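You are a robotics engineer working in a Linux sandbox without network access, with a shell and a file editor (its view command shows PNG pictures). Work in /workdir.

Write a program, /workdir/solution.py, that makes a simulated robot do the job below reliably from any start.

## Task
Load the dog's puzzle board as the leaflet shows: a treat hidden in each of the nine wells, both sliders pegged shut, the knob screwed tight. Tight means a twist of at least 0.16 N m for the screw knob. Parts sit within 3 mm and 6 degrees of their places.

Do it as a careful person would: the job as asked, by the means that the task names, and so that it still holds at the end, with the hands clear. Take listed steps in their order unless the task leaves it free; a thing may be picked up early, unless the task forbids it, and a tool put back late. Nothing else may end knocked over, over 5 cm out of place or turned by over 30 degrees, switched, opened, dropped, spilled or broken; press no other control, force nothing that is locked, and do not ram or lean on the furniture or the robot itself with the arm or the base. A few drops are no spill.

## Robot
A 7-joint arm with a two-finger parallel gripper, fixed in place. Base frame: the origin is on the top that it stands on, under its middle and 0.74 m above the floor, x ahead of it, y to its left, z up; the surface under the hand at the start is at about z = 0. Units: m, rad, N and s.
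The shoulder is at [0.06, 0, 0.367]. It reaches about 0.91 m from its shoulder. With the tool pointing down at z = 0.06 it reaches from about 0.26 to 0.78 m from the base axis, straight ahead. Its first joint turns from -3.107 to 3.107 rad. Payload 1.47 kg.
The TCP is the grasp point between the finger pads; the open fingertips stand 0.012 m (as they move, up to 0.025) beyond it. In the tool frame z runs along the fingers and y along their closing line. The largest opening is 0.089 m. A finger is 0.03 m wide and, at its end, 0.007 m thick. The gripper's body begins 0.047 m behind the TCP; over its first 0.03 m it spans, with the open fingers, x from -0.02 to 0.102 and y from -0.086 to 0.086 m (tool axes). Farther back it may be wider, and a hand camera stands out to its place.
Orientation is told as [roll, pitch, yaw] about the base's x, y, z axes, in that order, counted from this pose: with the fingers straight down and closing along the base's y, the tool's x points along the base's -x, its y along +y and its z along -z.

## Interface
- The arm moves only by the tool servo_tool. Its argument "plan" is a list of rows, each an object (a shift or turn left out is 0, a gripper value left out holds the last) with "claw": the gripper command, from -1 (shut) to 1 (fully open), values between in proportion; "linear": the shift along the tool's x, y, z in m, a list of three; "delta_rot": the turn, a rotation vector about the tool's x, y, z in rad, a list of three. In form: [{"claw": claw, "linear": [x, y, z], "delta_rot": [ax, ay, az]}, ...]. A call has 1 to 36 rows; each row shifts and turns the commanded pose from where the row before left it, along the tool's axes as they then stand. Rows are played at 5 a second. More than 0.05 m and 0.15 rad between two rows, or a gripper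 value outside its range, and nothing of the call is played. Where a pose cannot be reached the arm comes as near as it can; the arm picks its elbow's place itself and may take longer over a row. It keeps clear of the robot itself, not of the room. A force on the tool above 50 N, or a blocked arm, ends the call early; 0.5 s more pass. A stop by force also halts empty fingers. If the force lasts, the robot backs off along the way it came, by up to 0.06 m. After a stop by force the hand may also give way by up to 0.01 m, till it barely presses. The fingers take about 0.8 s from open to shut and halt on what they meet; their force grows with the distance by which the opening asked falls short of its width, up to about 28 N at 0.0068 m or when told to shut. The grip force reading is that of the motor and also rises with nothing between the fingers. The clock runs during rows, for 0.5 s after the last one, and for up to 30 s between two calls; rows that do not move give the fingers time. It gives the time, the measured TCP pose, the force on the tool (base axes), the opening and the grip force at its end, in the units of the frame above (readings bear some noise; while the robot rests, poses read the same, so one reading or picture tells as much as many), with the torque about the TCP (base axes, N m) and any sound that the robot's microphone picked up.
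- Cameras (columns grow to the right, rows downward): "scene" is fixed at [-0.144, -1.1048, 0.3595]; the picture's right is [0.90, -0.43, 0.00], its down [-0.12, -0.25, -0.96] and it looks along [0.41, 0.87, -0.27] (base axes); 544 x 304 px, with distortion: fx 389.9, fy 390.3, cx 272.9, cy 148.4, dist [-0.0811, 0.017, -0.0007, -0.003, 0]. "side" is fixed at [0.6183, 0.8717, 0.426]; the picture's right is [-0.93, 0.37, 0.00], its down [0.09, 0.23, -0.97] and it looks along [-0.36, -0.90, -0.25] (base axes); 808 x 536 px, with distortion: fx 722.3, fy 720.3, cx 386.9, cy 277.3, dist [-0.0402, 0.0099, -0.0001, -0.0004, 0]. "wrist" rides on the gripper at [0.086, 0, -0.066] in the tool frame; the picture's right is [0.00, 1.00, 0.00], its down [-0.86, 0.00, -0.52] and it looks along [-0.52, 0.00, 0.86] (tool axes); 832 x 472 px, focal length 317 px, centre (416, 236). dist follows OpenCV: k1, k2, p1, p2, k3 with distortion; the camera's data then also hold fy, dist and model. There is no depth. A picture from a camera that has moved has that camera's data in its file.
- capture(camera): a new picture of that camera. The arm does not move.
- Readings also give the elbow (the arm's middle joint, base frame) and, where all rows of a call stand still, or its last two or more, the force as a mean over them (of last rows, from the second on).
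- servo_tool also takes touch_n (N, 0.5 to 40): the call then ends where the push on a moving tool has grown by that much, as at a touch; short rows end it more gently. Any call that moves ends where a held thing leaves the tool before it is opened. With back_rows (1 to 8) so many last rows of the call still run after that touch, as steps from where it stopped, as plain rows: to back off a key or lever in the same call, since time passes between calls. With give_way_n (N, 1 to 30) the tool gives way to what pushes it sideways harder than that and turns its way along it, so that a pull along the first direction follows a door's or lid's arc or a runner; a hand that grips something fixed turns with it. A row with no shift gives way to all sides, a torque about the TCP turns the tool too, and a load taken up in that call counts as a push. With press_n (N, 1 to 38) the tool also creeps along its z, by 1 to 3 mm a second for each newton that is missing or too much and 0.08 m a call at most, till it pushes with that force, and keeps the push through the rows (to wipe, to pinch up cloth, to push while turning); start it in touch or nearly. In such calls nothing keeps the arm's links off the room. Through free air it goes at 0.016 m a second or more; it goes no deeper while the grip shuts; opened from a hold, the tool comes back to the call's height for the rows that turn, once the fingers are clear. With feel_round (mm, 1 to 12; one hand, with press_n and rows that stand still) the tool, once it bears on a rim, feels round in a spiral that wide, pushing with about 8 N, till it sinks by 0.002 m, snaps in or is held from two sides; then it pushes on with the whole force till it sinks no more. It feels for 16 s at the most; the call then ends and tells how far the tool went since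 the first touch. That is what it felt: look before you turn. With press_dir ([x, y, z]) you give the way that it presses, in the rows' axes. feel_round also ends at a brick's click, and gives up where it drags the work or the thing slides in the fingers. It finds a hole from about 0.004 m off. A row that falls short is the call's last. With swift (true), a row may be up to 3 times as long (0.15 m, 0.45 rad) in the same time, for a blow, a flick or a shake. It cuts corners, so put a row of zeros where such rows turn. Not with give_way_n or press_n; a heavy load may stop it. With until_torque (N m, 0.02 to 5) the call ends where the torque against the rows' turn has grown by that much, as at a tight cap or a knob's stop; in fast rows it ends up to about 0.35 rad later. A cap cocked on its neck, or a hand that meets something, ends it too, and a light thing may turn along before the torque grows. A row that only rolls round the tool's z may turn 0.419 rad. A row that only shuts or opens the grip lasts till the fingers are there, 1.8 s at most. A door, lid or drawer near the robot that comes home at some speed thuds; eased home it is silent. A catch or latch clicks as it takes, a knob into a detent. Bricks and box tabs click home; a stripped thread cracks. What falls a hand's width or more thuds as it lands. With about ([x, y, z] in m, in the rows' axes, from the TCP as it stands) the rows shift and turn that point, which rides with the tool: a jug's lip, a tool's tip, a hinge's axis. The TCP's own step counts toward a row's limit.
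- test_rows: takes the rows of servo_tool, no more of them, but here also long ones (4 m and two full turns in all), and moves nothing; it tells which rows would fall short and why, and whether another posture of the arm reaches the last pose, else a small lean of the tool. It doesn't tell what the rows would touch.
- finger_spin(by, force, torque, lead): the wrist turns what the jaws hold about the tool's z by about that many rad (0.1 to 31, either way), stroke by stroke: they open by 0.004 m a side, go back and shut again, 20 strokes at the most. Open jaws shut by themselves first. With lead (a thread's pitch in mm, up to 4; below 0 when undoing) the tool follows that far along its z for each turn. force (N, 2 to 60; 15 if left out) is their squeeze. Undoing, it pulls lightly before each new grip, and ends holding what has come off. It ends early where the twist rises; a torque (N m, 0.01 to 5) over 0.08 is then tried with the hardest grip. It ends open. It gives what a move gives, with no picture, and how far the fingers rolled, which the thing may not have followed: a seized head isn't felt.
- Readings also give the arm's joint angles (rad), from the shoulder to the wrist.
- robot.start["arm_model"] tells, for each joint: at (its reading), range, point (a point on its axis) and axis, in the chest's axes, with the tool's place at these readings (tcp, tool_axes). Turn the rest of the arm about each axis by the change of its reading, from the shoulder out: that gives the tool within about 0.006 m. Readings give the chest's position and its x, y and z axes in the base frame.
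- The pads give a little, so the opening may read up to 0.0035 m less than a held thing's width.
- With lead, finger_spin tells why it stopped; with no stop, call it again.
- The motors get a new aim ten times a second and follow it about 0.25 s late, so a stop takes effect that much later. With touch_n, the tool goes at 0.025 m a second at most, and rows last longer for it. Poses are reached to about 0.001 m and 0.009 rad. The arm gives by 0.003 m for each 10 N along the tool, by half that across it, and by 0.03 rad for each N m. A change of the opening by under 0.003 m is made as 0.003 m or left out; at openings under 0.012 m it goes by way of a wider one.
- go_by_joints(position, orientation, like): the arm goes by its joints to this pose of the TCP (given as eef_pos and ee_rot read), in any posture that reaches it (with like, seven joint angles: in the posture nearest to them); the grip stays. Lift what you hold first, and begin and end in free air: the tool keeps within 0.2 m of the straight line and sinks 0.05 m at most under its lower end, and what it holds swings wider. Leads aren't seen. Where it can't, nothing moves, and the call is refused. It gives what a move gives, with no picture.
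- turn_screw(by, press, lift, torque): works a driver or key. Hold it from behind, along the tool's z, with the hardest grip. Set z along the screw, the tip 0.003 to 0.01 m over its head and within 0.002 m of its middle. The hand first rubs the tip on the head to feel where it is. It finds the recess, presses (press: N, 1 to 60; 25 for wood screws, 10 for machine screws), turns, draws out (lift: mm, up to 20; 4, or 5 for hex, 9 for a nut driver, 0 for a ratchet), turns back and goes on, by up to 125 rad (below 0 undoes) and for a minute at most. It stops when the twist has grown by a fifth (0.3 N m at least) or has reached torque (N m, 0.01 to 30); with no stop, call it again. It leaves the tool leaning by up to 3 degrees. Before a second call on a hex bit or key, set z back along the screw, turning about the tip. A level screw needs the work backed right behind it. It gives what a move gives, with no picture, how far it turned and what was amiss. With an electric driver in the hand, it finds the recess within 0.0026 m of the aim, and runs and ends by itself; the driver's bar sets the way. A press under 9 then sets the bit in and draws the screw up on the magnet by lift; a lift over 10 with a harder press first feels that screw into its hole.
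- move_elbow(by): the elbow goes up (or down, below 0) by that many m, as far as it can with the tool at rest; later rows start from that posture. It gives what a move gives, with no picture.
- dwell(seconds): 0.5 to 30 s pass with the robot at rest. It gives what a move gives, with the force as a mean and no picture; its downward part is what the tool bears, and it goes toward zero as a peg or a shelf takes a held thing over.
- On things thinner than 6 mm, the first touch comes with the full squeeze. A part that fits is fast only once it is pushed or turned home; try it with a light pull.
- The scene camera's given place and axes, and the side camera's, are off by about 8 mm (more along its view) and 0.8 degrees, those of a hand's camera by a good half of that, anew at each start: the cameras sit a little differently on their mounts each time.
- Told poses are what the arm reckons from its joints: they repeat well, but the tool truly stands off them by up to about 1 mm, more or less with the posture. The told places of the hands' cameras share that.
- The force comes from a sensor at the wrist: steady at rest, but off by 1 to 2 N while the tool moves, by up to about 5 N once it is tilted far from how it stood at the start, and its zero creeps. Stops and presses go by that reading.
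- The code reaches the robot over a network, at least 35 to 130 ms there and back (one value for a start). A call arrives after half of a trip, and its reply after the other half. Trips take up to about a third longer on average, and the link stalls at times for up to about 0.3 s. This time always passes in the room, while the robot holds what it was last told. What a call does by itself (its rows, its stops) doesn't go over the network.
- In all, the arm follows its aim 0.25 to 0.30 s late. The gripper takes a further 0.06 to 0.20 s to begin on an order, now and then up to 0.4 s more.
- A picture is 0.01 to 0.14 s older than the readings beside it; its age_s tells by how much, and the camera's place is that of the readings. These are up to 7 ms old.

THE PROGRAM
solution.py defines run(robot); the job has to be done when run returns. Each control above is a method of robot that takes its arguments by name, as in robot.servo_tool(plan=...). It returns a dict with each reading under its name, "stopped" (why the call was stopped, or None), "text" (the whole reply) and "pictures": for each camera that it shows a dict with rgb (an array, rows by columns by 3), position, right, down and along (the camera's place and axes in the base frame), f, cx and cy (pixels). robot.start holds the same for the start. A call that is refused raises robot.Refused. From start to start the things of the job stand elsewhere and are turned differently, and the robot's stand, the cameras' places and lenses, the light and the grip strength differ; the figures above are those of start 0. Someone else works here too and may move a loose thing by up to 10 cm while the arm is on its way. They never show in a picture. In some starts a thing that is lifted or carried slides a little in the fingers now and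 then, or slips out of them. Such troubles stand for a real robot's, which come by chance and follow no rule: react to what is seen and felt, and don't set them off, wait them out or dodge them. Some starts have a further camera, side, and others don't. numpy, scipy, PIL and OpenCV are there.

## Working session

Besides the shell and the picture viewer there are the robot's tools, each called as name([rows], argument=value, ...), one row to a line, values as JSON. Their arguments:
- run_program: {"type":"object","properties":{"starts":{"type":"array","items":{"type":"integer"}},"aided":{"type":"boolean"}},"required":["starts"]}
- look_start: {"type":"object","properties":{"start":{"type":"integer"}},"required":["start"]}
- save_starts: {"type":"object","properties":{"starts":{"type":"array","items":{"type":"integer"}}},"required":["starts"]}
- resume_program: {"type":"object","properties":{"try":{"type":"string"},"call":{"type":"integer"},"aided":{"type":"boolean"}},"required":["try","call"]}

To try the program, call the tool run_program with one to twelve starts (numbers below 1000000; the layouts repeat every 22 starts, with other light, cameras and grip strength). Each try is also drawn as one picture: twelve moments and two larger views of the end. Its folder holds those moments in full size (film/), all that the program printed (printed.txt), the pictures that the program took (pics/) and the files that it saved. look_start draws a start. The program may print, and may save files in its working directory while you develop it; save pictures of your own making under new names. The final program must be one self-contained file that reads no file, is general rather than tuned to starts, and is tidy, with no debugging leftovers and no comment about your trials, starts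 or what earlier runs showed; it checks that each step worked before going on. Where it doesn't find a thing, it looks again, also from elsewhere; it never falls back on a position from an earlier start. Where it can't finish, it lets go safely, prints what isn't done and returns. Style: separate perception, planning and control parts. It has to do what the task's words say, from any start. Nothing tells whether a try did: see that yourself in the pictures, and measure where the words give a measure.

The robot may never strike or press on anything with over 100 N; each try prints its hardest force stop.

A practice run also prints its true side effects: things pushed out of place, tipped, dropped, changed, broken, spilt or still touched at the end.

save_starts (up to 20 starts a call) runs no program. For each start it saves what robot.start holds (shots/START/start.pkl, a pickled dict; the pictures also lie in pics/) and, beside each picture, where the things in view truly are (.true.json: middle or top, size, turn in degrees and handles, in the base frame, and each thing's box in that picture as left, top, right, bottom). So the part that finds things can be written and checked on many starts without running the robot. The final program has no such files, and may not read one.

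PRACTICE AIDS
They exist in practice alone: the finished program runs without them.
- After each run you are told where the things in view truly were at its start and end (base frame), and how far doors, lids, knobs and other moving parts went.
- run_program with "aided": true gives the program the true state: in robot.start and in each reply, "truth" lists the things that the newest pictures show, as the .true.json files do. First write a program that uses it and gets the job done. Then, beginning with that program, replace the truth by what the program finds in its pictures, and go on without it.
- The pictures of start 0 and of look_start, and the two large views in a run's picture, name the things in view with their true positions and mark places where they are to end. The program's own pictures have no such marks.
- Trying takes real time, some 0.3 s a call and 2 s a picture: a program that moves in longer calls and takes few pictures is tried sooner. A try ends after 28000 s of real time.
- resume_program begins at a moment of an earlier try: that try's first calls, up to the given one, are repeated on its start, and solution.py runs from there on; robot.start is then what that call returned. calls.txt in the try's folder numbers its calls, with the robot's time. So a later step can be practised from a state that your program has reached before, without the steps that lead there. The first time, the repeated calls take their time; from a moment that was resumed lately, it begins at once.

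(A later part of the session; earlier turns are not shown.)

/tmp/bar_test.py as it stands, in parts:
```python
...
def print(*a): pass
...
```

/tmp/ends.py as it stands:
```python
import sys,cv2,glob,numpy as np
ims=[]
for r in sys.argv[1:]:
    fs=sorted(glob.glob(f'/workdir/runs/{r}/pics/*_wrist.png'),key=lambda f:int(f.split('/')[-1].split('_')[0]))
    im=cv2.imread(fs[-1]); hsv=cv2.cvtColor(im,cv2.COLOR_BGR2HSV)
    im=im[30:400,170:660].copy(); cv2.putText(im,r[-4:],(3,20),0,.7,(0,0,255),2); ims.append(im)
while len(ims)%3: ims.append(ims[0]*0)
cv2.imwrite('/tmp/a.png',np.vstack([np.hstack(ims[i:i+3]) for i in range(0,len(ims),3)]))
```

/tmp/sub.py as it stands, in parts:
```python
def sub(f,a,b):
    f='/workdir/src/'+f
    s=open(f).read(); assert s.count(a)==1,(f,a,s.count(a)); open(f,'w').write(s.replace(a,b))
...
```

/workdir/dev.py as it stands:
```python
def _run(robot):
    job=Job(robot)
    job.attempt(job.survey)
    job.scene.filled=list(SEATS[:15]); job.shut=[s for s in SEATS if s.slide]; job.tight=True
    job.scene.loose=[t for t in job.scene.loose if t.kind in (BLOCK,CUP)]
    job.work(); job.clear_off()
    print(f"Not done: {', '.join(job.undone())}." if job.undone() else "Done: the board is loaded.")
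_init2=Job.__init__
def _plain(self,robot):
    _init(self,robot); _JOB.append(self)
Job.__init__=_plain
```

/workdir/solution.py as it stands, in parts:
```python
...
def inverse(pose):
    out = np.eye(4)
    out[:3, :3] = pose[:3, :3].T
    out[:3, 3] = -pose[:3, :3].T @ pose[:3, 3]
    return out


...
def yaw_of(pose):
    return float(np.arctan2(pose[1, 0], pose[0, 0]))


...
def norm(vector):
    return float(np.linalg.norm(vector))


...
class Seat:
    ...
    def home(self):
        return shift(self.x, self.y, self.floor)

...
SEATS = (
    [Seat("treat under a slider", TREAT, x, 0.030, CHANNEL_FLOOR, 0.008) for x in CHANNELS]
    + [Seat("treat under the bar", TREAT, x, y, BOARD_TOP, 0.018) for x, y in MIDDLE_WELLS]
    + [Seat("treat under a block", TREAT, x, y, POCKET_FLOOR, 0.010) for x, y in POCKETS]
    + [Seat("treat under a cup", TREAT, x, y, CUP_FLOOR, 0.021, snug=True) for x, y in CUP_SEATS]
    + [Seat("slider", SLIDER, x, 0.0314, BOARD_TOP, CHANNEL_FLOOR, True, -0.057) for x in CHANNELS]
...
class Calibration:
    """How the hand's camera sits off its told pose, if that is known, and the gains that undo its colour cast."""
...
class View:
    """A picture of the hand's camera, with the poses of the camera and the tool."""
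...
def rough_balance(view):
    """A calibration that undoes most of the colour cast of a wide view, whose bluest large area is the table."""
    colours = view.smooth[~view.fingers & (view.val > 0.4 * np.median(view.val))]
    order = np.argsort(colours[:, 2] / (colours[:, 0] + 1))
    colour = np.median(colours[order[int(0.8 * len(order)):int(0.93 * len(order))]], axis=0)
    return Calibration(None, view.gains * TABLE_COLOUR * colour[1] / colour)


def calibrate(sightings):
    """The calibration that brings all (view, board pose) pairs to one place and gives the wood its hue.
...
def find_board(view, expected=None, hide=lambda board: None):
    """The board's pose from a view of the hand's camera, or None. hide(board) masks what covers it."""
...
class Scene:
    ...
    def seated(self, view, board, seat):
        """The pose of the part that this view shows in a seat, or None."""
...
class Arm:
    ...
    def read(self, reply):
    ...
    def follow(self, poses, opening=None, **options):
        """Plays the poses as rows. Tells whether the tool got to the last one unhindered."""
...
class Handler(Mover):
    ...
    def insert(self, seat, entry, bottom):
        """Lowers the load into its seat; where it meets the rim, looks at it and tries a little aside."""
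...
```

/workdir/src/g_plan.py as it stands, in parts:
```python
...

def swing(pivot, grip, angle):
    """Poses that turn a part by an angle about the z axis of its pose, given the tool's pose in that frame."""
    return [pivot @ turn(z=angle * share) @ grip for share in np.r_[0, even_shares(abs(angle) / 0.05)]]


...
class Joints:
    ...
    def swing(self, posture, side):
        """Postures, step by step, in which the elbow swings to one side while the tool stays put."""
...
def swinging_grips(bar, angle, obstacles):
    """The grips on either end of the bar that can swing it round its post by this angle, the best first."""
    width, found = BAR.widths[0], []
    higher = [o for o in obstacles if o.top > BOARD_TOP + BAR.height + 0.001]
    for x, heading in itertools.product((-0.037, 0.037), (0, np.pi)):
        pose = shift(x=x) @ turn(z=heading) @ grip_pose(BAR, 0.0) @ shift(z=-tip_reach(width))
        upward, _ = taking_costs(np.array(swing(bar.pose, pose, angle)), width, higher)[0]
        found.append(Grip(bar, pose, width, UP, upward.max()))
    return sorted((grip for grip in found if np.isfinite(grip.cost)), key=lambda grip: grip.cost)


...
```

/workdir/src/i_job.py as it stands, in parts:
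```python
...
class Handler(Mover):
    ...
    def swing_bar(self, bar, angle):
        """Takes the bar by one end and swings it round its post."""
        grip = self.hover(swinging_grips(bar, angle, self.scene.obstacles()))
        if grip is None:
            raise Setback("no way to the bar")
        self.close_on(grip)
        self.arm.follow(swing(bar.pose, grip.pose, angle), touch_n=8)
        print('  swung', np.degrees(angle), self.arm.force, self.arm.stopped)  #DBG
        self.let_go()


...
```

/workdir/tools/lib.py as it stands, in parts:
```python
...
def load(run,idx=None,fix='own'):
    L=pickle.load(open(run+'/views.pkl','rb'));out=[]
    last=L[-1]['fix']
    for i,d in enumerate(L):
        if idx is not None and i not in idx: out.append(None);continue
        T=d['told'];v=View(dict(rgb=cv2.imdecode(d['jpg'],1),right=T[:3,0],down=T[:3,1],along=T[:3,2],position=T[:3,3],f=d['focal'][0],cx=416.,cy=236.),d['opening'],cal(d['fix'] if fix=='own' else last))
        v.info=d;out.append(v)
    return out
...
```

View /tmp/a.png

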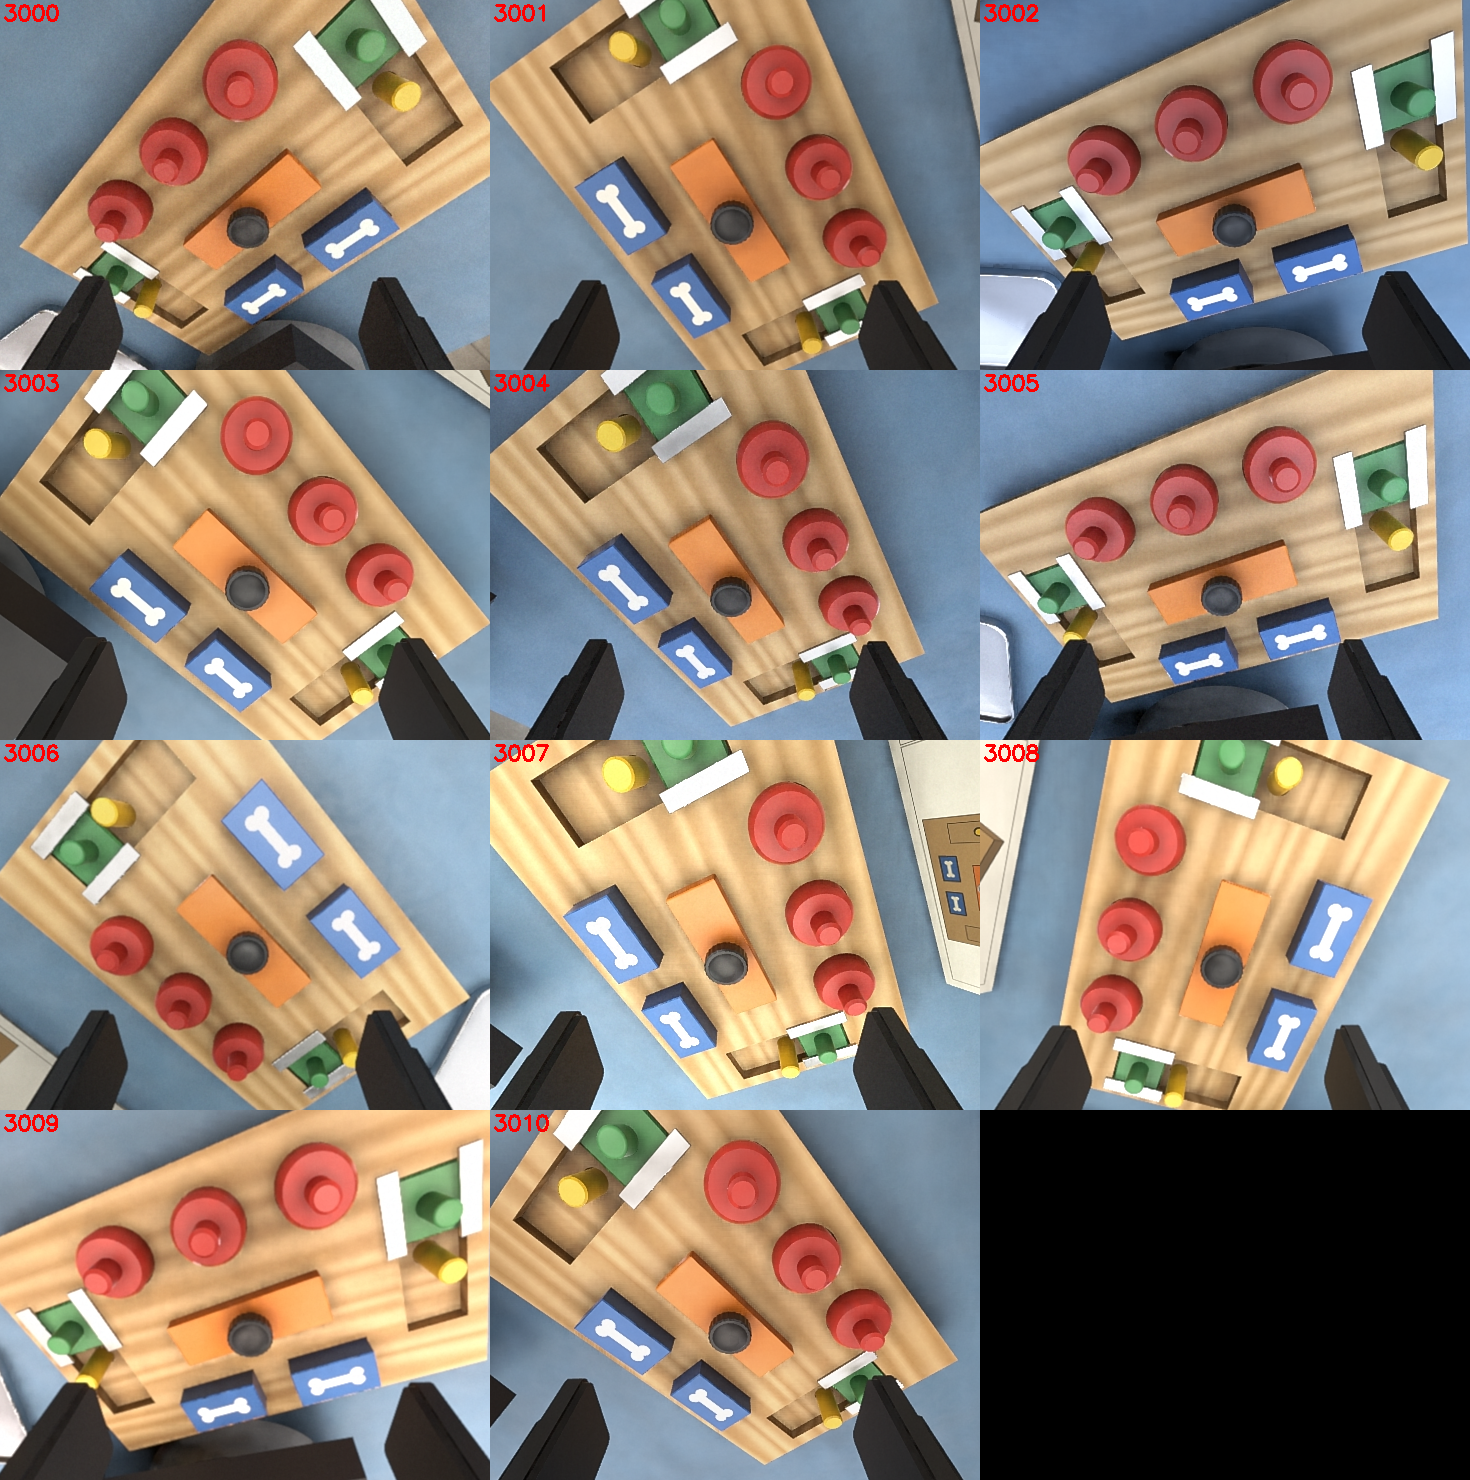

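```bash
cd /workdir && python3 - <<'E'
exec(open('/tmp/sub.py').read())
sub('g_plan.py','def swing(pivot, grip, angle):','def pivoted(pivot, grip, angle):')
sub('g_plan.py','np.array(swing(bar.pose, pose, angle))','np.array(pivoted(bar.pose, pose, angle))')
sub('i_job.py','self.arm.follow(swing(bar.pose, grip.pose, angle), touch_n=8)','self.arm.follow(pivoted(bar.pose, grip.pose, angle), touch_n=8)')
E
: > dev.py; rm -rf /tmp/src_055; cp -r src /tmp/src_055; tools/build.sh final && python3 /tmp/lint.py; grep -c "DBG" solution.py; awk 'length>120' solution.py; python3 -c "import solution"; diff /tmp/solution_051.py solution.py | grep '^[<>]' | cut -c1-130 | head -120; cp solution.py /tmp/solution_055.py
```

```text
2693 solution.py
once: []
attrs: set()
Counter({115: 51, 120: 9})
0
< KNOB_SEAT = next(seat for seat in SEATS if seat.kind is KNOB)
> BAR_SEAT, KNOB_SEAT = (next(seat for seat in SEATS if seat.kind is kind) for kind in (BAR, KNOB))
<     """The pose of a part that is down in its seat, a slider anywhere along its channel; None if none is seen there."""
>     """The pose of a part that is down in its seat; None if none is seen there.
> 
>     A slider may be anywhere along its channel, and the bar at any turn on its post.
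>     """
>     def evidence(pose):
>         in_sight, coloured = coverage(view, shown, pose, hidden)
>         return in_sight * (coloured - 0.5)
> 
>     if seat.kind is BAR:
>         starts.append(max((starts[0] @ turn(z=angle) for angle in np.radians(np.arange(-90, 90, 2))), key=evidence))
> def pivoted(pivot, grip, angle):
>     """Poses that turn a part by an angle about the z axis of its pose, given the tool's pose in that frame."""
>     return [pivot @ turn(z=angle * share) @ grip for share in np.r_[0, even_shares(abs(angle) / 0.05)]]
> 
> 
> def swinging_grips(bar, angle, obstacles):
>     """The grips on either end of the bar that can swing it round its post by this angle, the best first."""
>     width, found = BAR.widths[0], []
>     higher = [o for o in obstacles if o.top > BOARD_TOP + BAR.height + 0.001]
>     for x, heading in itertools.product((-0.037, 0.037), (0, np.pi)):
>         pose = shift(x=x) @ turn(z=heading) @ grip_pose(BAR, 0.0) @ shift(z=-tip_reach(width))
>         upward, _ = taking_costs(np.array(pivoted(bar.pose, pose, angle)), width, higher)[0]
>         found.append(Grip(bar, pose, width, UP, upward.max()))
>     return sorted((grip for grip in found if np.isfinite(grip.cost)), key=lambda grip: grip.cost)
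> 
> 
>     def measure(self, seat):
>         """The board and the part in a seat as the first picture that shows both has them; else two Nones."""
>         sightings = ((board, self.scene.seated(view, board, seat)) for view, board in self.views_of(seat))
>         return next((sighting for sighting in sightings if sighting[1] is not None), (None, None))
> 
<     def screw_down(self):
<         """Turns the knob stroke by stroke until it bears the twist. Tells whether it does; None if it isn't there."""
>     def at_knob(self, action):
>         """Brings the open jaws down round the knob for an action. Gives what that tells; None if they met something."""
<         tight = None
<         if arm.line(start, 0.003, touch_n=6):
<             tight = self.make_strokes(start, width)
>         outcome = action(start, width) if arm.line(start, 0.003, touch_n=6) else None
<         return tight
>         return outcome
<     def make_strokes(self, start, width):
<         """The knob is tight once it has stopped one stroke and, in a new grip, a slow turn right at its beginning.
>     def screw_down(self, start, width):
>         """Turns the knob stroke by stroke until it bears the twist. Tells whether it does; None if it isn't there.
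>         It is tight once it has stopped one stroke and, in a new grip, a slow turn right at its beginning.
>     def loosen(self, start, width):
>         """Turns the knob back by one stroke, which frees the bar. Tells whether it did."""
>         arm, poses = self.arm, stroke(start, 0.0)
>         arm.settle(poses[-1])
>         arm.jaws(0.0)
>         turned = abs(arm.opening - width) < 0.004 and arm.follow(poses[::-1], touch_n=15)
>         arm.jaws(width + JAW_PLAY)
>         return turned
> 
>     def swing_bar(self, bar, angle):
>         """Takes the bar by one end and swings it round its post."""
>         grip = self.hover(swinging_grips(bar, angle, self.scene.obstacles()))
>         if grip is None:
>             raise Setback("no way to the bar")
>         self.close_on(grip)
>         self.arm.follow(pivoted(bar.pose, grip.pose, angle), touch_n=8)
>         self.let_go()
> 
> MAX_SKEW = 0.07  # rad, of the bar
<         self.shut, self.trims, self.tight = [], Counter(), False
>         self.shut, self.trims, self.tight, self.square = [], Counter(), False, False
<         sightings = ((board, scene.seated(view, board, seat)) for view, board in self.views_of(seat))
<         board, pose = next((sighting for sighting in sightings if sighting[1] is not None), (None, None))
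>         board, pose = self.measure(seat)
<         tight = self.screw_down()
>         tight = self.at_knob(self.screw_down)
>     def bar_skew(self):
>         """The bar as it is seen now, and the angle by which it is off the board's length; 0 if it isn't seen."""
>         board, pose = self.measure(BAR_SEAT)
>         return Thing(BAR, pose), 0.0 if pose is None else wrap(yaw_of(inverse(board) @ pose), BAR.period)
> 
>     def square_bar(self):
>         """Sees whether the tight knob holds the bar over its wells; one that has swung round is freed and put right."""
>         self.square = abs(self.bar_skew()[1]) < MAX_SKEW
>         if self.square:
>             return
>         self.tight = False
>         if not self.at_knob(self.loosen):
>             raise Setback("the knob didn't come loose")
>         bar, skew = self.bar_skew()
>         if skew:
>             self.swing_bar(bar, -skew)
>         raise Setback("the bar had swung round")
> 
<             if seat is KNOB_SEAT and not self.tight:
<                 return (self.tighten,)
>             if seat is KNOB_SEAT and not (self.tight and self.square):
>                 return (self.square_bar if self.tight else self.tighten,)
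<         return names + ["tightening the knob"] * (not self.tight) + ["the last look"] * (self.misplaced is None)
>         names += ["tightening the knob"] * (not self.tight) + ["the bar's turn"] * (not self.square)
>         return names + ["the last look"] * (self.misplaced is None)
```

run_program(starts=[3011,3012,3013,3014,3015,3016,3017,3018,3019,3020,3021], aided=false)

```text
start 3011: the program ran to its end; ended at 894 s after 575 calls; force stops 0; side effects: none; picture: runs/055_start3011/film.png
truly, at the start (base frame, m): puzzle board middle [0.306, -0.159, 0.031], turned -94.0 degrees; liver treat middle [0.199, 0.21, 0.012], turned -103.0 degrees; liver treat middle [0.197, 0.164, 0.012], turned -86.0 degrees; liver treat middle [0.195, 0.118, 0.012], turned -92.0 degrees; liver treat middle [0.245, 0.208, 0.012], turned -98.0 degrees; liver treat middle [0.243, 0.162, 0.012], turned -81.0 degrees; liver treat middle [0.241, 0.116, 0.012], turned -87.0 degrees; liver treat middle [0.291, 0.206, 0.012], turned -93.0 degrees; liver treat middle [0.289, 0.16, 0.012], turned -99.0 degrees; liver treat middle [0.287, 0.114, 0.012], turned -82.0 degrees; cover cup middle [0.465, -0.375, 0.024], turned 4.0 degrees; cover cup middle [0.395, -0.418, 0.024], turned 6.0 degrees; cover cup middle [0.467, -0.502, 0.024], turned -24.0 degrees; bone block middle [0.274, -0.376, 0.013], turned -89.0 degrees; bone block middle [0.282, -0.462, 0.013], turned -87.0 degrees; slider lid middle [0.122, -0.307, 0.016], turned -59.0 degrees
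truly, at the end (base frame, m): puzzle board middle [0.306, -0.158, 0.031], turned -94.0 degrees; liver treat middle [0.241, -0.109, 0.018], turned 145.0 degrees; liver treat middle [0.368, -0.227, 0.029], turned -124.0 degrees; liver treat middle [0.372, -0.163, 0.029], turned -124.0 degrees; liver treat middle [0.327, -0.286, 0.016], turned 84.0 degrees; liver treat middle [0.376, -0.101, 0.029], turned -111.0 degrees; liver treat middle [0.234, -0.198, 0.018], turned -139.0 degrees; liver treat middle [0.345, -0.036, 0.016], turned -99.0 degrees; liver treat middle [0.304, -0.122, 0.026], turned -110.0 degrees; liver treat middle [0.3, -0.194, 0.026], turned -124.0 degrees; cover cup middle [0.376, -0.099, 0.05], turned 27.0 degrees; cover cup middle [0.367, -0.227, 0.05], turned 16.0 degrees; cover cup middle [0.371, -0.163, 0.05], turned 13.0 degrees; bone block middle [0.235, -0.199, 0.042], turned -94.0 degrees; bone block middle [0.241, -0.108, 0.042], turned -95.0 degrees; slider lid middle [0.327, -0.286, 0.043], turned -4.0 degrees
Setback: the treat lies otherwise than it seemed.
Setback: the treat lies otherwise than it seemed.
Done: the board is loaded.

start 3012: the program ran to its end; ended at 1026 s after 686 calls; force stops 0; side effects: none; picture: runs/055_start3012/film.png
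truly, at the start (base frame, m): puzzle board middle [0.248, 0.07, 0.031], turned -89.0 degrees; liver treat middle [0.197, 0.415, 0.012], turned -115.0 degrees; liver treat middle [0.186, 0.37, 0.012], turned -98.0 degrees; liver treat middle [0.175, 0.325, 0.012], turned -104.0 degrees; liver treat middle [0.242, 0.404, 0.012], turned -110.0 degrees; liver treat middle [0.231, 0.359, 0.012], turned -93.0 degrees; liver treat middle [0.22, 0.314, 0.012], turned -99.0 degrees; liver treat middle [0.287, 0.392, 0.012], turned -105.0 degrees; liver treat middle [0.276, 0.348, 0.012], turned -111.0 degrees; liver treat middle [0.264, 0.303, 0.012], turned -94.0 degrees; cover cup middle [0.345, -0.187, 0.024], turned -22.0 degrees; cover cup middle [0.355, -0.26, 0.024], turned 0.0 degrees; cover cup middle [0.351, -0.362, 0.024], turned -4.0 degrees; bone block middle [0.283, -0.15, 0.013], turned -88.0 degrees; bone block middle [0.263, -0.257, 0.013], turned -90.0 degrees; slider lid middle [0.122, -0.187, 0.016], turned -84.0 degrees
truly, at the end (base frame, m): puzzle board middle [0.24, 0.066, 0.031], turned -89.0 degrees; liver treat middle [0.271, -0.059, 0.016], turned 166.0 degrees; liver treat middle [0.17, 0.11, 0.018], turned -134.0 degrees; liver treat middle [0.234, 0.101, 0.026], turned -148.0 degrees; liver treat middle [0.267, 0.192, 0.016], turned -89.0 degrees; liver treat middle [0.306, 0.067, 0.029], turned -149.0 degrees; liver treat middle [0.304, 0.132, 0.029], turned -163.0 degrees; liver treat middle [0.171, 0.019, 0.018], turned -164.0 degrees; liver treat middle [0.236, 0.03, 0.026], turned -164.0 degrees; liver treat middle [0.306, 0.004, 0.029], turned 166.0 degrees; cover cup middle [0.307, 0.003, 0.05], turned 14.0 degrees; cover cup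 middle [0.306, 0.067, 0.05], turned 58.0 degrees; cover cup middle [0.304, 0.131, 0.05], turned 82.0 degrees; bone block middle [0.171, 0.11, 0.042], turned -89.0 degrees; bone block middle [0.172, 0.02, 0.042], turned -89.0 degrees; slider lid middle [0.273, -0.06, 0.043], turned 1.0 degrees
Setback: the treat lies otherwise than it seemed.
Setback: the knob's thread didn't catch.
Setback: the knob didn't get tight.
Setback: the knob didn't get tight.
Setback: the knob didn't get tight.
Done: the board is loaded.

start 3013: the program ran to its end; ended at 920 s after 602 calls; force stops 0; side effects: none; picture: runs/055_start3013/film.png
truly, at the start (base frame, m): puzzle board middle [0.326, 0.096, 0.031], turned -34.0 degrees; liver treat middle [-0.013, 0.266, 0.012], turned -36.0 degrees; liver treat middle [0.028, 0.247, 0.012], turned -19.0 degrees; liver treat middle [0.07, 0.227, 0.012], turned -25.0 degrees; liver treat middle [0.007, 0.308, 0.012], turned -31.0 degrees; liver treat middle [0.048, 0.288, 0.012], turned -14.0 degrees; liver treat middle [0.09, 0.269, 0.012], turned -20.0 degrees; liver treat middle [0.026, 0.35, 0.012], turned -26.0 degrees; liver treat middle [0.068, 0.33, 0.012], turned -32.0 degrees; liver treat middle [0.109, 0.31, 0.012], turned -15.0 degrees; cover cup middle [0.547, -0.008, 0.024], turned 53.0 degrees; cover cup middle [0.58, -0.083, 0.024], turned 57.0 degrees; cover cup middle [0.652, -0.006, 0.024], turned 39.0 degrees; bone block middle [0.483, -0.067, 0.013], turned -46.0 degrees; bone block middle [0.557, -0.152, 0.013], turned -48.0 degrees; slider lid middle [0.413, -0.135, 0.016], turned -60.0 degrees
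truly, at the end (base frame, m): puzzle board middle [0.325, 0.096, 0.031], turned -34.0 degrees; liver treat middle [0.324, 0.014, 0.018], turned -94.0 degrees; liver treat middle [0.249, 0.064, 0.018], turned -65.0 degrees; liver treat middle [0.353, 0.074, 0.026], turned -80.0 degrees; liver treat middle [0.237, 0.191, 0.016], turned -48.0 degrees; cover cup middle [0.31, 0.187, 0.05], turned 97.0 degrees; cover cup middle [0.362, 0.151, 0.05], turned 110.0 degrees; cover cup middle [0.415, 0.116, 0.05], turned 45.0 degrees; bone block middle [0.324, 0.015, 0.042], turned -34.0 degrees; bone block middle [0.25, 0.064, 0.042], turned -34.0 degrees; slider lid middle [0.238, 0.192, 0.043], turned 56.0 degrees; locking peg middle [0.428, 0.024, 0.036], turned 130.0 degrees; slider lid middle [0.447, 0.052, 0.043], turned 56.0 degrees; locking peg middle [0.219, 0.164, 0.036], turned 125.0 degrees; swivel bar middle [0.323, 0.094, 0.043], turned 146.0 degrees; screw knob middle [0.323, 0.093, 0.059], turned 166.0 degrees
Setback: the jaws didn't close on the slider.
Done: the board is loaded.

start 3014: the program ran to its end; ended at 916 s after 598 calls; force stops 0; side effects: none; picture: runs/055_start3014/film.png
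truly, at the start (base frame, m): puzzle board middle [0.227, -0.236, 0.031], turned -94.0 degrees; liver treat middle [0.207, 0.134, 0.012], turned -124.0 degrees; liver treat middle [0.189, 0.092, 0.012], turned -107.0 degrees; liver treat middle [0.171, 0.049, 0.012], turned -113.0 degrees; liver treat middle [0.25, 0.116, 0.012], turned -119.0 degrees; liver treat middle [0.232, 0.074, 0.012], turned -102.0 degrees; liver treat middle [0.214, 0.031, 0.012], turned -108.0 degrees; liver treat middle [0.292, 0.098, 0.012], turned -114.0 degrees; liver treat middle [0.274, 0.056, 0.012], turned -120.0 degrees; liver treat middle [0.256, 0.013, 0.012], turned -103.0 degrees; cover cup middle [0.297, -0.473, 0.024], turned 29.0 degrees; cover cup middle [0.399, -0.541, 0.024], turned -9.0 degrees; cover cup middle [0.421, -0.634, 0.024], turned 10.0 degrees; bone block middle [0.413, -0.417, 0.013], turned -87.0 degrees; bone block middle [0.288, -0.566, 0.013], turned -112.0 degrees; slider lid middle [0.144, -0.451, 0.016], turned -69.0 degrees
truly, at the end (base frame, m): puzzle board middle [0.226, -0.236, 0.031], turned -94.0 degrees; liver treat middle [0.266, -0.113, 0.016], turned 145.0 degrees; liver treat middle [0.292, -0.242, 0.029], turned -140.0 degrees; liver treat middle [0.286, -0.305, 0.029], turned -155.0 degrees; liver treat middle [0.225, -0.199, 0.026], turned 131.0 degrees; liver treat middle [0.219, -0.271, 0.026], turned -153.0 degrees; liver treat middle [0.155, -0.276, 0.018], turned -154.0 degrees; liver treat middle [0.162, -0.186, 0.018], turned 115.0 degrees; liver treat middle [0.297, -0.178, 0.029], turned 160.0 degrees; liver treat middle [0.246, -0.362, 0.016], turned -154.0 degrees; cover cup middle [0.297, -0.177, 0.05], turned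 59.0 degrees; cover cup middle [0.292, -0.241, 0.05], turned -7.0 degrees; cover cup middle [0.287, -0.305, 0.05], turned 76.0 degrees; bone block middle [0.162, -0.186, 0.042], turned -94.0 degrees; bone block middle [0.155, -0.276, 0.042], turned -94.0 degrees; slider lid middle [0.266, -0.113, 0.043], turned -4.0 degrees
Setback: the treat lies otherwise than it seemed.
Setback: the treat lies otherwise than it seemed.
Setback: the treat lies otherwise than it seemed.
Setback: the treat lies otherwise than it seemed.
Done: the board is loaded.

start 3015: the program ran to its end; ended at 908 s after 578 calls; force stops 0; side effects: none; picture: runs/055_start3015/film.png
truly, at the start (base frame, m): puzzle board middle [0.31, 0.066, 0.031], turned -89.0 degrees; liver treat middle [0.203, 0.395, 0.012], turned -112.0 degrees; liver treat middle [0.194, 0.35, 0.012], turned -95.0 degrees; liver treat middle [0.184, 0.305, 0.012], turned -101.0 degrees; liver treat middle [0.248, 0.386, 0.012], turned -107.0 degrees; liver treat middle [0.239, 0.341, 0.012], turned -90.0 degrees; liver treat middle [0.23, 0.296, 0.012], turned -96.0 degrees; liver treat middle [0.293, 0.377, 0.012], turned -102.0 degrees; liver treat middle [0.284, 0.332, 0.012], turned -108.0 degrees; liver treat middle [0.275, 0.287, 0.012], turned -91.0 degrees; cover cup middle [0.392, -0.166, 0.024], turned -6.0 degrees; cover cup middle [0.345, -0.259, 0.024], turned -8.0 degrees; cover cup middle [0.452, -0.348, 0.024], turned -23.0 degrees; bone block middle [0.287, -0.17, 0.013], turned -101.0 degrees; bone block middle [0.277, -0.265, 0.013], turned -75.0 degrees; slider lid middle [0.178, -0.141, 0.016], turned -89.0 degrees
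truly, at the end (base frame, m): puzzle board middle [0.31, 0.066, 0.031], turned -89.0 degrees; liver treat middle [0.338, 0.192, 0.016], turned -150.0 degrees; liver treat middle [0.243, 0.019, 0.018], turned -179.0 degrees; liver treat middle [0.343, -0.06, 0.016], turned 165.0 degrees; liver treat middle [0.241, 0.11, 0.018], turned -149.0 degrees; liver treat middle [0.377, 0.067, 0.029], turned -133.0 degrees; liver treat middle [0.375, 0.131, 0.029], turned -134.0 degrees; liver treat middle [0.305, 0.029, 0.026], turned -179.0 degrees; liver treat middle [0.305, 0.102, 0.026], turned -164.0 degrees; cover cup middle [0.377, 0.003, 0.05], turned 38.0 degrees; cover cup middle [0.375, 0.131, 0.05], turned 54.0 degrees; cover cup middle [0.375, 0.067, 0.05], turned 38.0 degrees; bone block middle [0.241, 0.11, 0.042], turned -89.0 degrees; bone block middle [0.243, 0.019, 0.042], turned -89.0 degrees; slider lid middle [0.343, -0.059, 0.043], turned -90.0 degrees; locking peg middle [0.305, 0.192, 0.036], turned 105.0 degrees
Setback: the jaws didn't close on the treat.
Done: the board is loaded.

start 3016: the program ran to its end; ended at 908 s after 580 calls; force stops 0; side effects: none; picture: runs/055_start3016/film.png
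truly, at the start (base frame, m): puzzle board middle [0.245, -0.262, 0.031], turned -109.0 degrees; liver treat middle [0.194, 0.093, 0.012], turned -108.0 degrees; liver treat middle [0.188, 0.047, 0.012], turned -91.0 degrees; liver treat middle [0.183, 0.002, 0.012], turned -97.0 degrees; liver treat middle [0.239, 0.088, 0.012], turned -103.0 degrees; liver treat middle [0.234, 0.042, 0.012], turned -86.0 degrees; liver treat middle [0.228, -0.004, 0.012], turned -92.0 degrees; liver treat middle [0.285, 0.082, 0.012], turned -98.0 degrees; liver treat middle [0.279, 0.036, 0.012], turned -104.0 degrees; liver treat middle [0.274, -0.009, 0.012], turned -87.0 degrees; cover cup middle [0.393, -0.49, 0.024], turned 8.0 degrees; cover cup middle [0.413, -0.568, 0.024], turned -7.0 degrees; cover cup middle [0.486, -0.521, 0.024], turned -2.0 degrees; bone block middle [0.268, -0.504, 0.013], turned -101.0 degrees; bone block middle [0.293, -0.605, 0.013], turned -86.0 degrees; slider lid middle [0.19, -0.495, 0.016], turned -98.0 degrees
truly, at the end (base frame, m): puzzle board middle [0.245, -0.261, 0.031], turned -109.0 degrees; liver treat middle [0.286, -0.344, 0.029], turned -139.0 degrees; liver treat middle [0.308, -0.284, 0.029], turned -138.0 degrees; liver treat middle [0.327, -0.223, 0.029], turned -124.0 degrees; liver treat middle [0.165, -0.283, 0.018], turned -153.0 degrees; liver treat middle [0.233, -0.391, 0.016], turned 164.0 degrees; liver treat middle [0.314, -0.155, 0.016], turned -124.0 degrees; liver treat middle [0.194, -0.196, 0.018], turned -138.0 degrees; liver treat middle [0.229, -0.294, 0.026], turned -154.0 degrees; liver treat middle [0.253, -0.227, 0.026], turned -139.0 degrees; cover cup middle [0.328, -0.222, 0.05], turned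 31.0 degrees; cover cup middle [0.286, -0.343, 0.05], turned 6.0 degrees; cover cup middle [0.307, -0.282, 0.05], turned 21.0 degrees; bone block middle [0.194, -0.197, 0.042], turned -109.0 degrees; bone block middle [0.166, -0.283, 0.042], turned -108.0 degrees; slider lid middle [0.234, -0.391, 0.043], turned -19.0 degrees
Setback: the fingers met something at the treat.
Done: the board is loaded.

start 3017: the program ran to its end; ended at 1028 s after 686 calls; force stops 0; side effects: none; picture: runs/055_start3017/film.png
truly, at the start (base frame, m): puzzle board middle [0.224, -0.244, 0.031], turned -84.0 degrees; liver treat middle [0.215, 0.119, 0.012], turned -129.0 degrees; liver treat middle [0.194, 0.078, 0.012], turned -112.0 degrees; liver treat middle [0.172, 0.038, 0.012], turned -118.0 degrees; liver treat middle [0.256, 0.097, 0.012], turned -124.0 degrees; liver treat middle [0.234, 0.057, 0.012], turned -107.0 degrees; liver treat middle [0.213, 0.016, 0.012], turned -113.0 degrees; liver treat middle [0.296, 0.076, 0.012], turned -119.0 degrees; liver treat middle [0.275, 0.035, 0.012], turned -125.0 degrees; liver treat middle [0.253, -0.006, 0.012], turned -108.0 degrees; cover cup middle [0.343, -0.458, 0.024], turned 7.0 degrees; cover cup middle [0.357, -0.565, 0.024], turned 2.0 degrees; cover cup middle [0.436, -0.659, 0.024], turned -1.0 degrees; bone block middle [0.272, -0.48, 0.013], turned -95.0 degrees; bone block middle [0.297, -0.565, 0.013], turned -89.0 degrees; slider lid middle [0.214, -0.484, 0.016], turned -92.0 degrees
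truly, at the end (base frame, m): puzzle board middle [0.223, -0.242, 0.031], turned -84.0 degrees; liver treat middle [0.267, -0.367, 0.016], turned 95.0 degrees; liver treat middle [0.29, -0.237, 0.029], turned -131.0 degrees; liver treat middle [0.295, -0.299, 0.029], turned -159.0 degrees; liver treat middle [0.215, -0.207, 0.026], turned 124.0 degrees; liver treat middle [0.223, -0.278, 0.026], turned -144.0 degrees; liver treat middle [0.283, -0.172, 0.029], turned -145.0 degrees; liver treat middle [0.152, -0.204, 0.018], turned 109.0 degrees; liver treat middle [0.16, -0.294, 0.018], turned -160.0 degrees; liver treat middle [0.242, -0.114, 0.016], turned -130.0 degrees; cover cup middle [0.282, -0.172, 0.05], turned 27.0 degrees; cover cup middle [0.288, -0.235, 0.05], turned 12.0 degrees; cover cup middle [0.294, -0.3, 0.05], turned 80.0 degrees; bone block middle [0.151, -0.204, 0.042], turned -84.0 degrees; bone block middle [0.16, -0.294, 0.042], turned -84.0 degrees; slider lid middle [0.266, -0.364, 0.043], turned 6.0 degrees
Setback: the treat lies otherwise than it seemed.
Setback: the treat lies otherwise than it seemed.
Setback: the fingers met something at the treat.
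Setback: the treat under a cup didn't go in.
Setback: the treat under a cup didn't go in.
Done: the board is loaded.

start 3018: the program ran to its end; ended at 1136 s after 726 calls; force stops 0; side effects: none; picture: runs/055_start3018/film.png
truly, at the start (base frame, m): puzzle board middle [0.275, -0.067, 0.031], turned -100.0 degrees; liver treat middle [0.184, 0.294, 0.012], turned -117.0 degrees; liver treat middle [0.171, 0.249, 0.012], turned -100.0 degrees; liver treat middle [0.158, 0.205, 0.012], turned -106.0 degrees; liver treat middle [0.228, 0.281, 0.012], turned -112.0 degrees; liver treat middle [0.215, 0.236, 0.012], turned -95.0 degrees; liver treat middle [0.202, 0.192, 0.012], turned -101.0 degrees; liver treat middle [0.272, 0.268, 0.012], turned -107.0 degrees; liver treat middle [0.259, 0.223, 0.012], turned -113.0 degrees; liver treat middle [0.246, 0.179, 0.012], turned -96.0 degrees; cover cup middle [0.385, -0.297, 0.024], turned -7.0 degrees; cover cup middle [0.347, -0.372, 0.024], turned 4.0 degrees; cover cup middle [0.485, -0.373, 0.024], turned 37.0 degrees; bone block middle [0.27, -0.305, 0.013], turned -66.0 degrees; bone block middle [0.269, -0.407, 0.013], turned -96.0 degrees; slider lid middle [0.069, -0.203, 0.016], turned -123.0 degrees
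truly, at the end (base frame, m): puzzle board middle [0.271, -0.067, 0.031], turned -101.0 degrees; liver treat middle [0.324, 0.052, 0.016], turned -177.0 degrees; liver treat middle [0.274, -0.031, 0.026], turned 168.0 degrees; liver treat middle [0.335, -0.08, 0.029], turned -131.0 degrees; liver treat middle [0.276, -0.196, 0.016], turned 79.0 degrees; liver treat middle [0.196, -0.098, 0.018], turned 139.0 degrees; liver treat middle [0.324, -0.144, 0.029], turned -118.0 degrees; liver treat middle [0.212, -0.009, 0.018], turned 171.0 degrees; liver treat middle [0.261, -0.101, 0.026], turned 155.0 degrees; liver treat middle [0.349, -0.016, 0.029], turned -161.0 degrees; cover cup middle [0.336, -0.079, 0.05], turned 27.0 degrees; cover cup middle [0.323, -0.142, 0.05], turned 24.0 degrees; cover cup middle [0.347, -0.016, 0.05], turned 83.0 degrees; bone block middle [0.196, -0.098, 0.042], turned -101.0 degrees; bone block middle [0.213, -0.009, 0.042], turned -101.0 degrees; slider lid middle [0.278, -0.197, 0.043], turned -11.0 degrees
Setback: the treat lies otherwise than it seemed.
Setback: the treat slipped out of the fingers.
Setback: the treat wasn't seen where it had been.
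Setback: the treat wasn't seen where it had been.
Setback: the treat wasn't seen where it had been.
Setback: the knob didn't get tight.
Done: the board is loaded.

start 3019: the program ran to its end; ended at 952 s after 624 calls; force stops 0; side effects: none; picture: runs/055_start3019/film.png
truly, at the start (base frame, m): puzzle board middle [0.266, 0.065, 0.031], turned -94.0 degrees; liver treat middle [0.172, 0.413, 0.012], turned -112.0 degrees; liver treat middle [0.164, 0.368, 0.012], turned -95.0 degrees; liver treat middle [0.155, 0.322, 0.012], turned -101.0 degrees; liver treat middle [0.217, 0.404, 0.012], turned -107.0 degrees; liver treat middle [0.209, 0.359, 0.012], turned -90.0 degrees; liver treat middle [0.2, 0.314, 0.012], turned -96.0 degrees; liver treat middle [0.263, 0.395, 0.012], turned -102.0 degrees; liver treat middle [0.254, 0.35, 0.012], turned -108.0 degrees; liver treat middle [0.245, 0.305, 0.012], turned -91.0 degrees; cover cup middle [0.364, -0.167, 0.024], turned 6.0 degrees; cover cup middle [0.354, -0.235, 0.024], turned 6.0 degrees; cover cup middle [0.378, -0.311, 0.024], turned 32.0 degrees; bone block middle [0.297, -0.151, 0.013], turned -84.0 degrees; bone block middle [0.292, -0.278, 0.013], turned -100.0 degrees; slider lid middle [0.13, -0.204, 0.016], turned -119.0 degrees
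truly, at the end (base frame, m): puzzle board middle [0.264, 0.063, 0.031], turned -94.0 degrees; liver treat middle [0.285, -0.064, 0.016], turned 160.0 degrees; liver treat middle [0.263, 0.099, 0.026], turned -155.0 degrees; liver treat middle [0.334, 0.122, 0.029], turned -169.0 degrees; liver treat middle [0.304, 0.187, 0.016], turned -95.0 degrees; liver treat middle [0.192, 0.023, 0.018], turned -168.0 degrees; liver treat middle [0.326, -0.005, 0.029], turned -170.0 degrees; liver treat middle [0.2, 0.114, 0.018], turned -139.0 degrees; liver treat middle [0.257, 0.029, 0.026], turned -167.0 degrees; liver treat middle [0.331, 0.058, 0.029], turned -170.0 degrees; cover cup middle [0.325, -0.005, 0.05], turned 69.0 degrees; cover cup middle [0.33, 0.059, 0.05], turned 53.0 degrees; cover cup middle [0.334, 0.122, 0.05], turned 100.0 degrees; bone block middle [0.193, 0.024, 0.042], turned -94.0 degrees; bone block middle [0.2, 0.113, 0.042], turned -94.0 degrees; slider lid middle [0.287, -0.064, 0.043], turned -94.0 degrees
Setback: the knob sits off the hand's axis.
Setback: the fingers met something at the block.
Done: the board is loaded.

start 3020: the program ran to its end; ended at 957 s after 610 calls; force stops 0; side effects: none; picture: runs/055_start3020/film.png
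truly, at the start (base frame, m): puzzle board middle [0.248, 0.159, 0.031], turned -88.0 degrees; liver treat middle [0.171, 0.509, 0.012], turned -86.0 degrees; liver treat middle [0.182, 0.465, 0.012], turned -69.0 degrees; liver treat middle [0.194, 0.42, 0.012], turned -75.0 degrees; liver treat middle [0.215, 0.521, 0.012], turned -81.0 degrees; liver treat middle [0.227, 0.477, 0.012], turned -64.0 degrees; liver treat middle [0.238, 0.432, 0.012], turned -70.0 degrees; liver treat middle [0.26, 0.533, 0.012], turned -76.0 degrees; liver treat middle [0.271, 0.488, 0.012], turned -82.0 degrees; liver treat middle [0.283, 0.444, 0.012], turned -65.0 degrees; cover cup middle [0.421, 0.001, 0.024], turned -1.0 degrees; cover cup middle [0.366, -0.143, 0.024], turned -26.0 degrees; cover cup middle [0.415, -0.262, 0.024], turned -11.0 degrees; bone block middle [0.268, -0.057, 0.013], turned -87.0 degrees; bone block middle [0.287, -0.144, 0.013], turned -108.0 degrees; slider lid middle [0.154, -0.07, 0.016], turned -117.0 degrees
truly, at the end (base frame, m): puzzle board middle [0.247, 0.159, 0.031], turned -87.0 degrees; liver treat middle [0.271, 0.286, 0.016], turned -89.0 degrees; liver treat middle [0.181, 0.111, 0.018], turned -135.0 degrees; liver treat middle [0.244, 0.123, 0.026], turned -147.0 degrees; liver treat middle [0.283, 0.035, 0.016], turned -178.0 degrees; liver treat middle [0.311, 0.227, 0.029], turned -57.0 degrees; liver treat middle [0.313, 0.162, 0.029], turned -147.0 degrees; liver treat middle [0.177, 0.2, 0.018], turned -118.0 degrees; liver treat middle [0.241, 0.194, 0.026], turned -133.0 degrees; liver treat middle [0.316, 0.097, 0.029], turned -89.0 degrees; cover cup middle [0.315, 0.098, 0.05], turned -30.0 degrees; cover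 cup middle [0.313, 0.161, 0.05], turned 42.0 degrees; cover cup middle [0.31, 0.225, 0.05], turned 79.0 degrees; bone block middle [0.181, 0.111, 0.042], turned -87.0 degrees; bone block middle [0.177, 0.201, 0.042], turned -88.0 degrees; slider lid middle [0.284, 0.035, 0.043], turned -87.0 degrees
Setback: the treat wasn't seen where it had been.
Setback: the knob didn't get tight.
Done: the board is loaded.

start 3021: the program ran to its end; ended at 905 s after 591 calls; force stops 0; side effects: none; picture: runs/055_start3021/film.png
truly, at the start (base frame, m): puzzle board middle [0.349, -0.311, 0.031], turned -4.0 degrees; liver treat middle [0.007, -0.45, 0.012], turned -25.0 degrees; liver treat middle [0.051, -0.46, 0.012], turned -8.0 degrees; liver treat middle [0.096, -0.471, 0.012], turned -14.0 degrees; liver treat middle [0.017, -0.405, 0.012], turned -20.0 degrees; liver treat middle [0.062, -0.416, 0.012], turned -3.0 degrees; liver treat middle [0.107, -0.427, 0.012], turned -9.0 degrees; liver treat middle [0.028, -0.36, 0.012], turned -15.0 degrees; liver treat middle [0.073, -0.371, 0.012], turned -21.0 degrees; liver treat middle [0.118, -0.382, 0.012], turned -4.0 degrees; cover cup middle [0.575, -0.1, 0.024], turned 83.0 degrees; cover cup middle [0.644, -0.063, 0.024], turned 104.0 degrees; cover cup middle [0.724, -0.117, 0.024], turned 121.0 degrees; bone block middle [0.605, -0.269, 0.013], turned 0.0 degrees; bone block middle [0.69, -0.282, 0.013], turned -7.0 degrees; slider lid middle [0.577, -0.449, 0.016], turned -6.0 degrees
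truly, at the end (base frame, m): puzzle board middle [0.348, -0.311, 0.031], turned -4.0 degrees; liver treat middle [0.476, -0.289, 0.016], turned 85.0 degrees; liver treat middle [0.352, -0.244, 0.029], turned 55.0 degrees; liver treat middle [0.416, -0.25, 0.029], turned 55.0 degrees; liver treat middle [0.312, -0.312, 0.026], turned 40.0 degrees; liver treat middle [0.384, -0.316, 0.026], turned 41.0 degrees; liver treat middle [0.29, -0.24, 0.029], turned 26.0 degrees; liver treat middle [0.224, -0.273, 0.016], turned 86.0 degrees; liver treat middle [0.388, -0.381, 0.018], turned 41.0 degrees; liver treat middle [0.299, -0.374, 0.018], turned 26.0 degrees; cover cup middle [0.353, -0.245, 0.05], turned 51.0 degrees; cover cup middle [0.417, -0.249, 0.05], turned 90.0 degrees; cover cup middle [0.289, -0.24, 0.05], turned 78.0 degrees; bone block middle [0.299, -0.375, 0.042], turned -4.0 degrees; bone block middle [0.388, -0.382, 0.042], turned -4.0 degrees; slider lid middle [0.477, -0.289, 0.043], turned -94.0 degrees
Setback: the treat wasn't seen where it had been.
Setback: the treat lies otherwise than it seemed.
Setback: the treat lies otherwise than it seemed.
Done: the board is loaded.
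```

```bash
cd /workdir; python3 /tmp/ends.py 055_start30{11,12,13,14,15,16,17,18,19,20,21}; cp /tmp/a.png /tmp/b.png; cat runs/055_start3012/printed.txt | tail -8; cmp solution.py runs/055_start3021/solution.py && echo same
cat > /tmp/meas.py <<'E'
import sys,glob,json,cv2,numpy as np
sys.path.insert(0,'/workdir'); import solution as S
np.set_printoptions(precision=1,suppress=True,linewidth=200)
def view(f,cal):
    d=json.load(open(f[:-3]+'json')); d={k:(np.array(v) if isinstance(v,list) else v) for k,v in d.items()}; d['rgb']=cv2.imread(f)[...,::-1].copy()
    return S.View(d,0.0889,cal)
for r in sys.argv[1:]:
    fs=sorted(glob.glob(f'/workdir/runs/{r}/pics/*_wrist.png'),key=lambda f:int(f.split('/')[-1].split('_')[0]))
    cal=S.rough_balance(view(fs[1],S.Calibration()))
    sights=[]
    for f in fs[1:8]:
        v=view(f,cal); b=S.find_board(v)
        if b is not None: sights.append((v,b))
    cal,board,err=S.calibrate(sights)
    sc=S.Scene(); sc.board=board; sc.filled=list(S.SEATS); best={}
    for f in fs[-1:]:
        v=view(f,cal); b=S.find_board(v,board)
        for s in S.SEATS[9:]:
            p=sc.seated(v,b,s)
            if p is not None:
                e=S.inverse(b@s.home())@p; best[s]=(S.norm(e[:2,3])*1e3, abs(np.degrees(S.yaw_of(e)))*s.keyed)
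    print(r[-4:],len(best),'of 11 seen; worst mm %.1f (%s), worst deg %.1f'%(max(x[0] for x in best.values()),max(best,key=lambda s:best[s][0]).name,max(x[1] for x in best.values())),[s.name for s in S.SEATS[9:] if s not in best])
E
python3 /tmp/meas.py 055_start30{11,12,13,14,15,16,17,18,19,20,21}
```

```text
Setback: the treat lies otherwise than it seemed.
Setback: the knob's thread didn't catch.
Setback: the knob didn't get tight.
Setback: the knob didn't get tight.
Setback: the knob didn't get tight.
Done: the board is loaded.
sameTraceback (most recent call last):
  File "/tmp/meas.py", line 22, in <module>
    print(r[-4:],len(best),'of 11 seen; worst mm %.1f (%s), worst deg %.1f'%(max(x[0] for x in best.values()),max(best,key=lambda s:best[s][0]).name,max(x[1] for x in best.values())),[s.name for s in S.SEATS[9:] if s not in best])
                                                                             ~~~^^^^^^^^^^^^^^^^^^^^^^^^^^^^^
ValueError: max() iterable argument is empty
```

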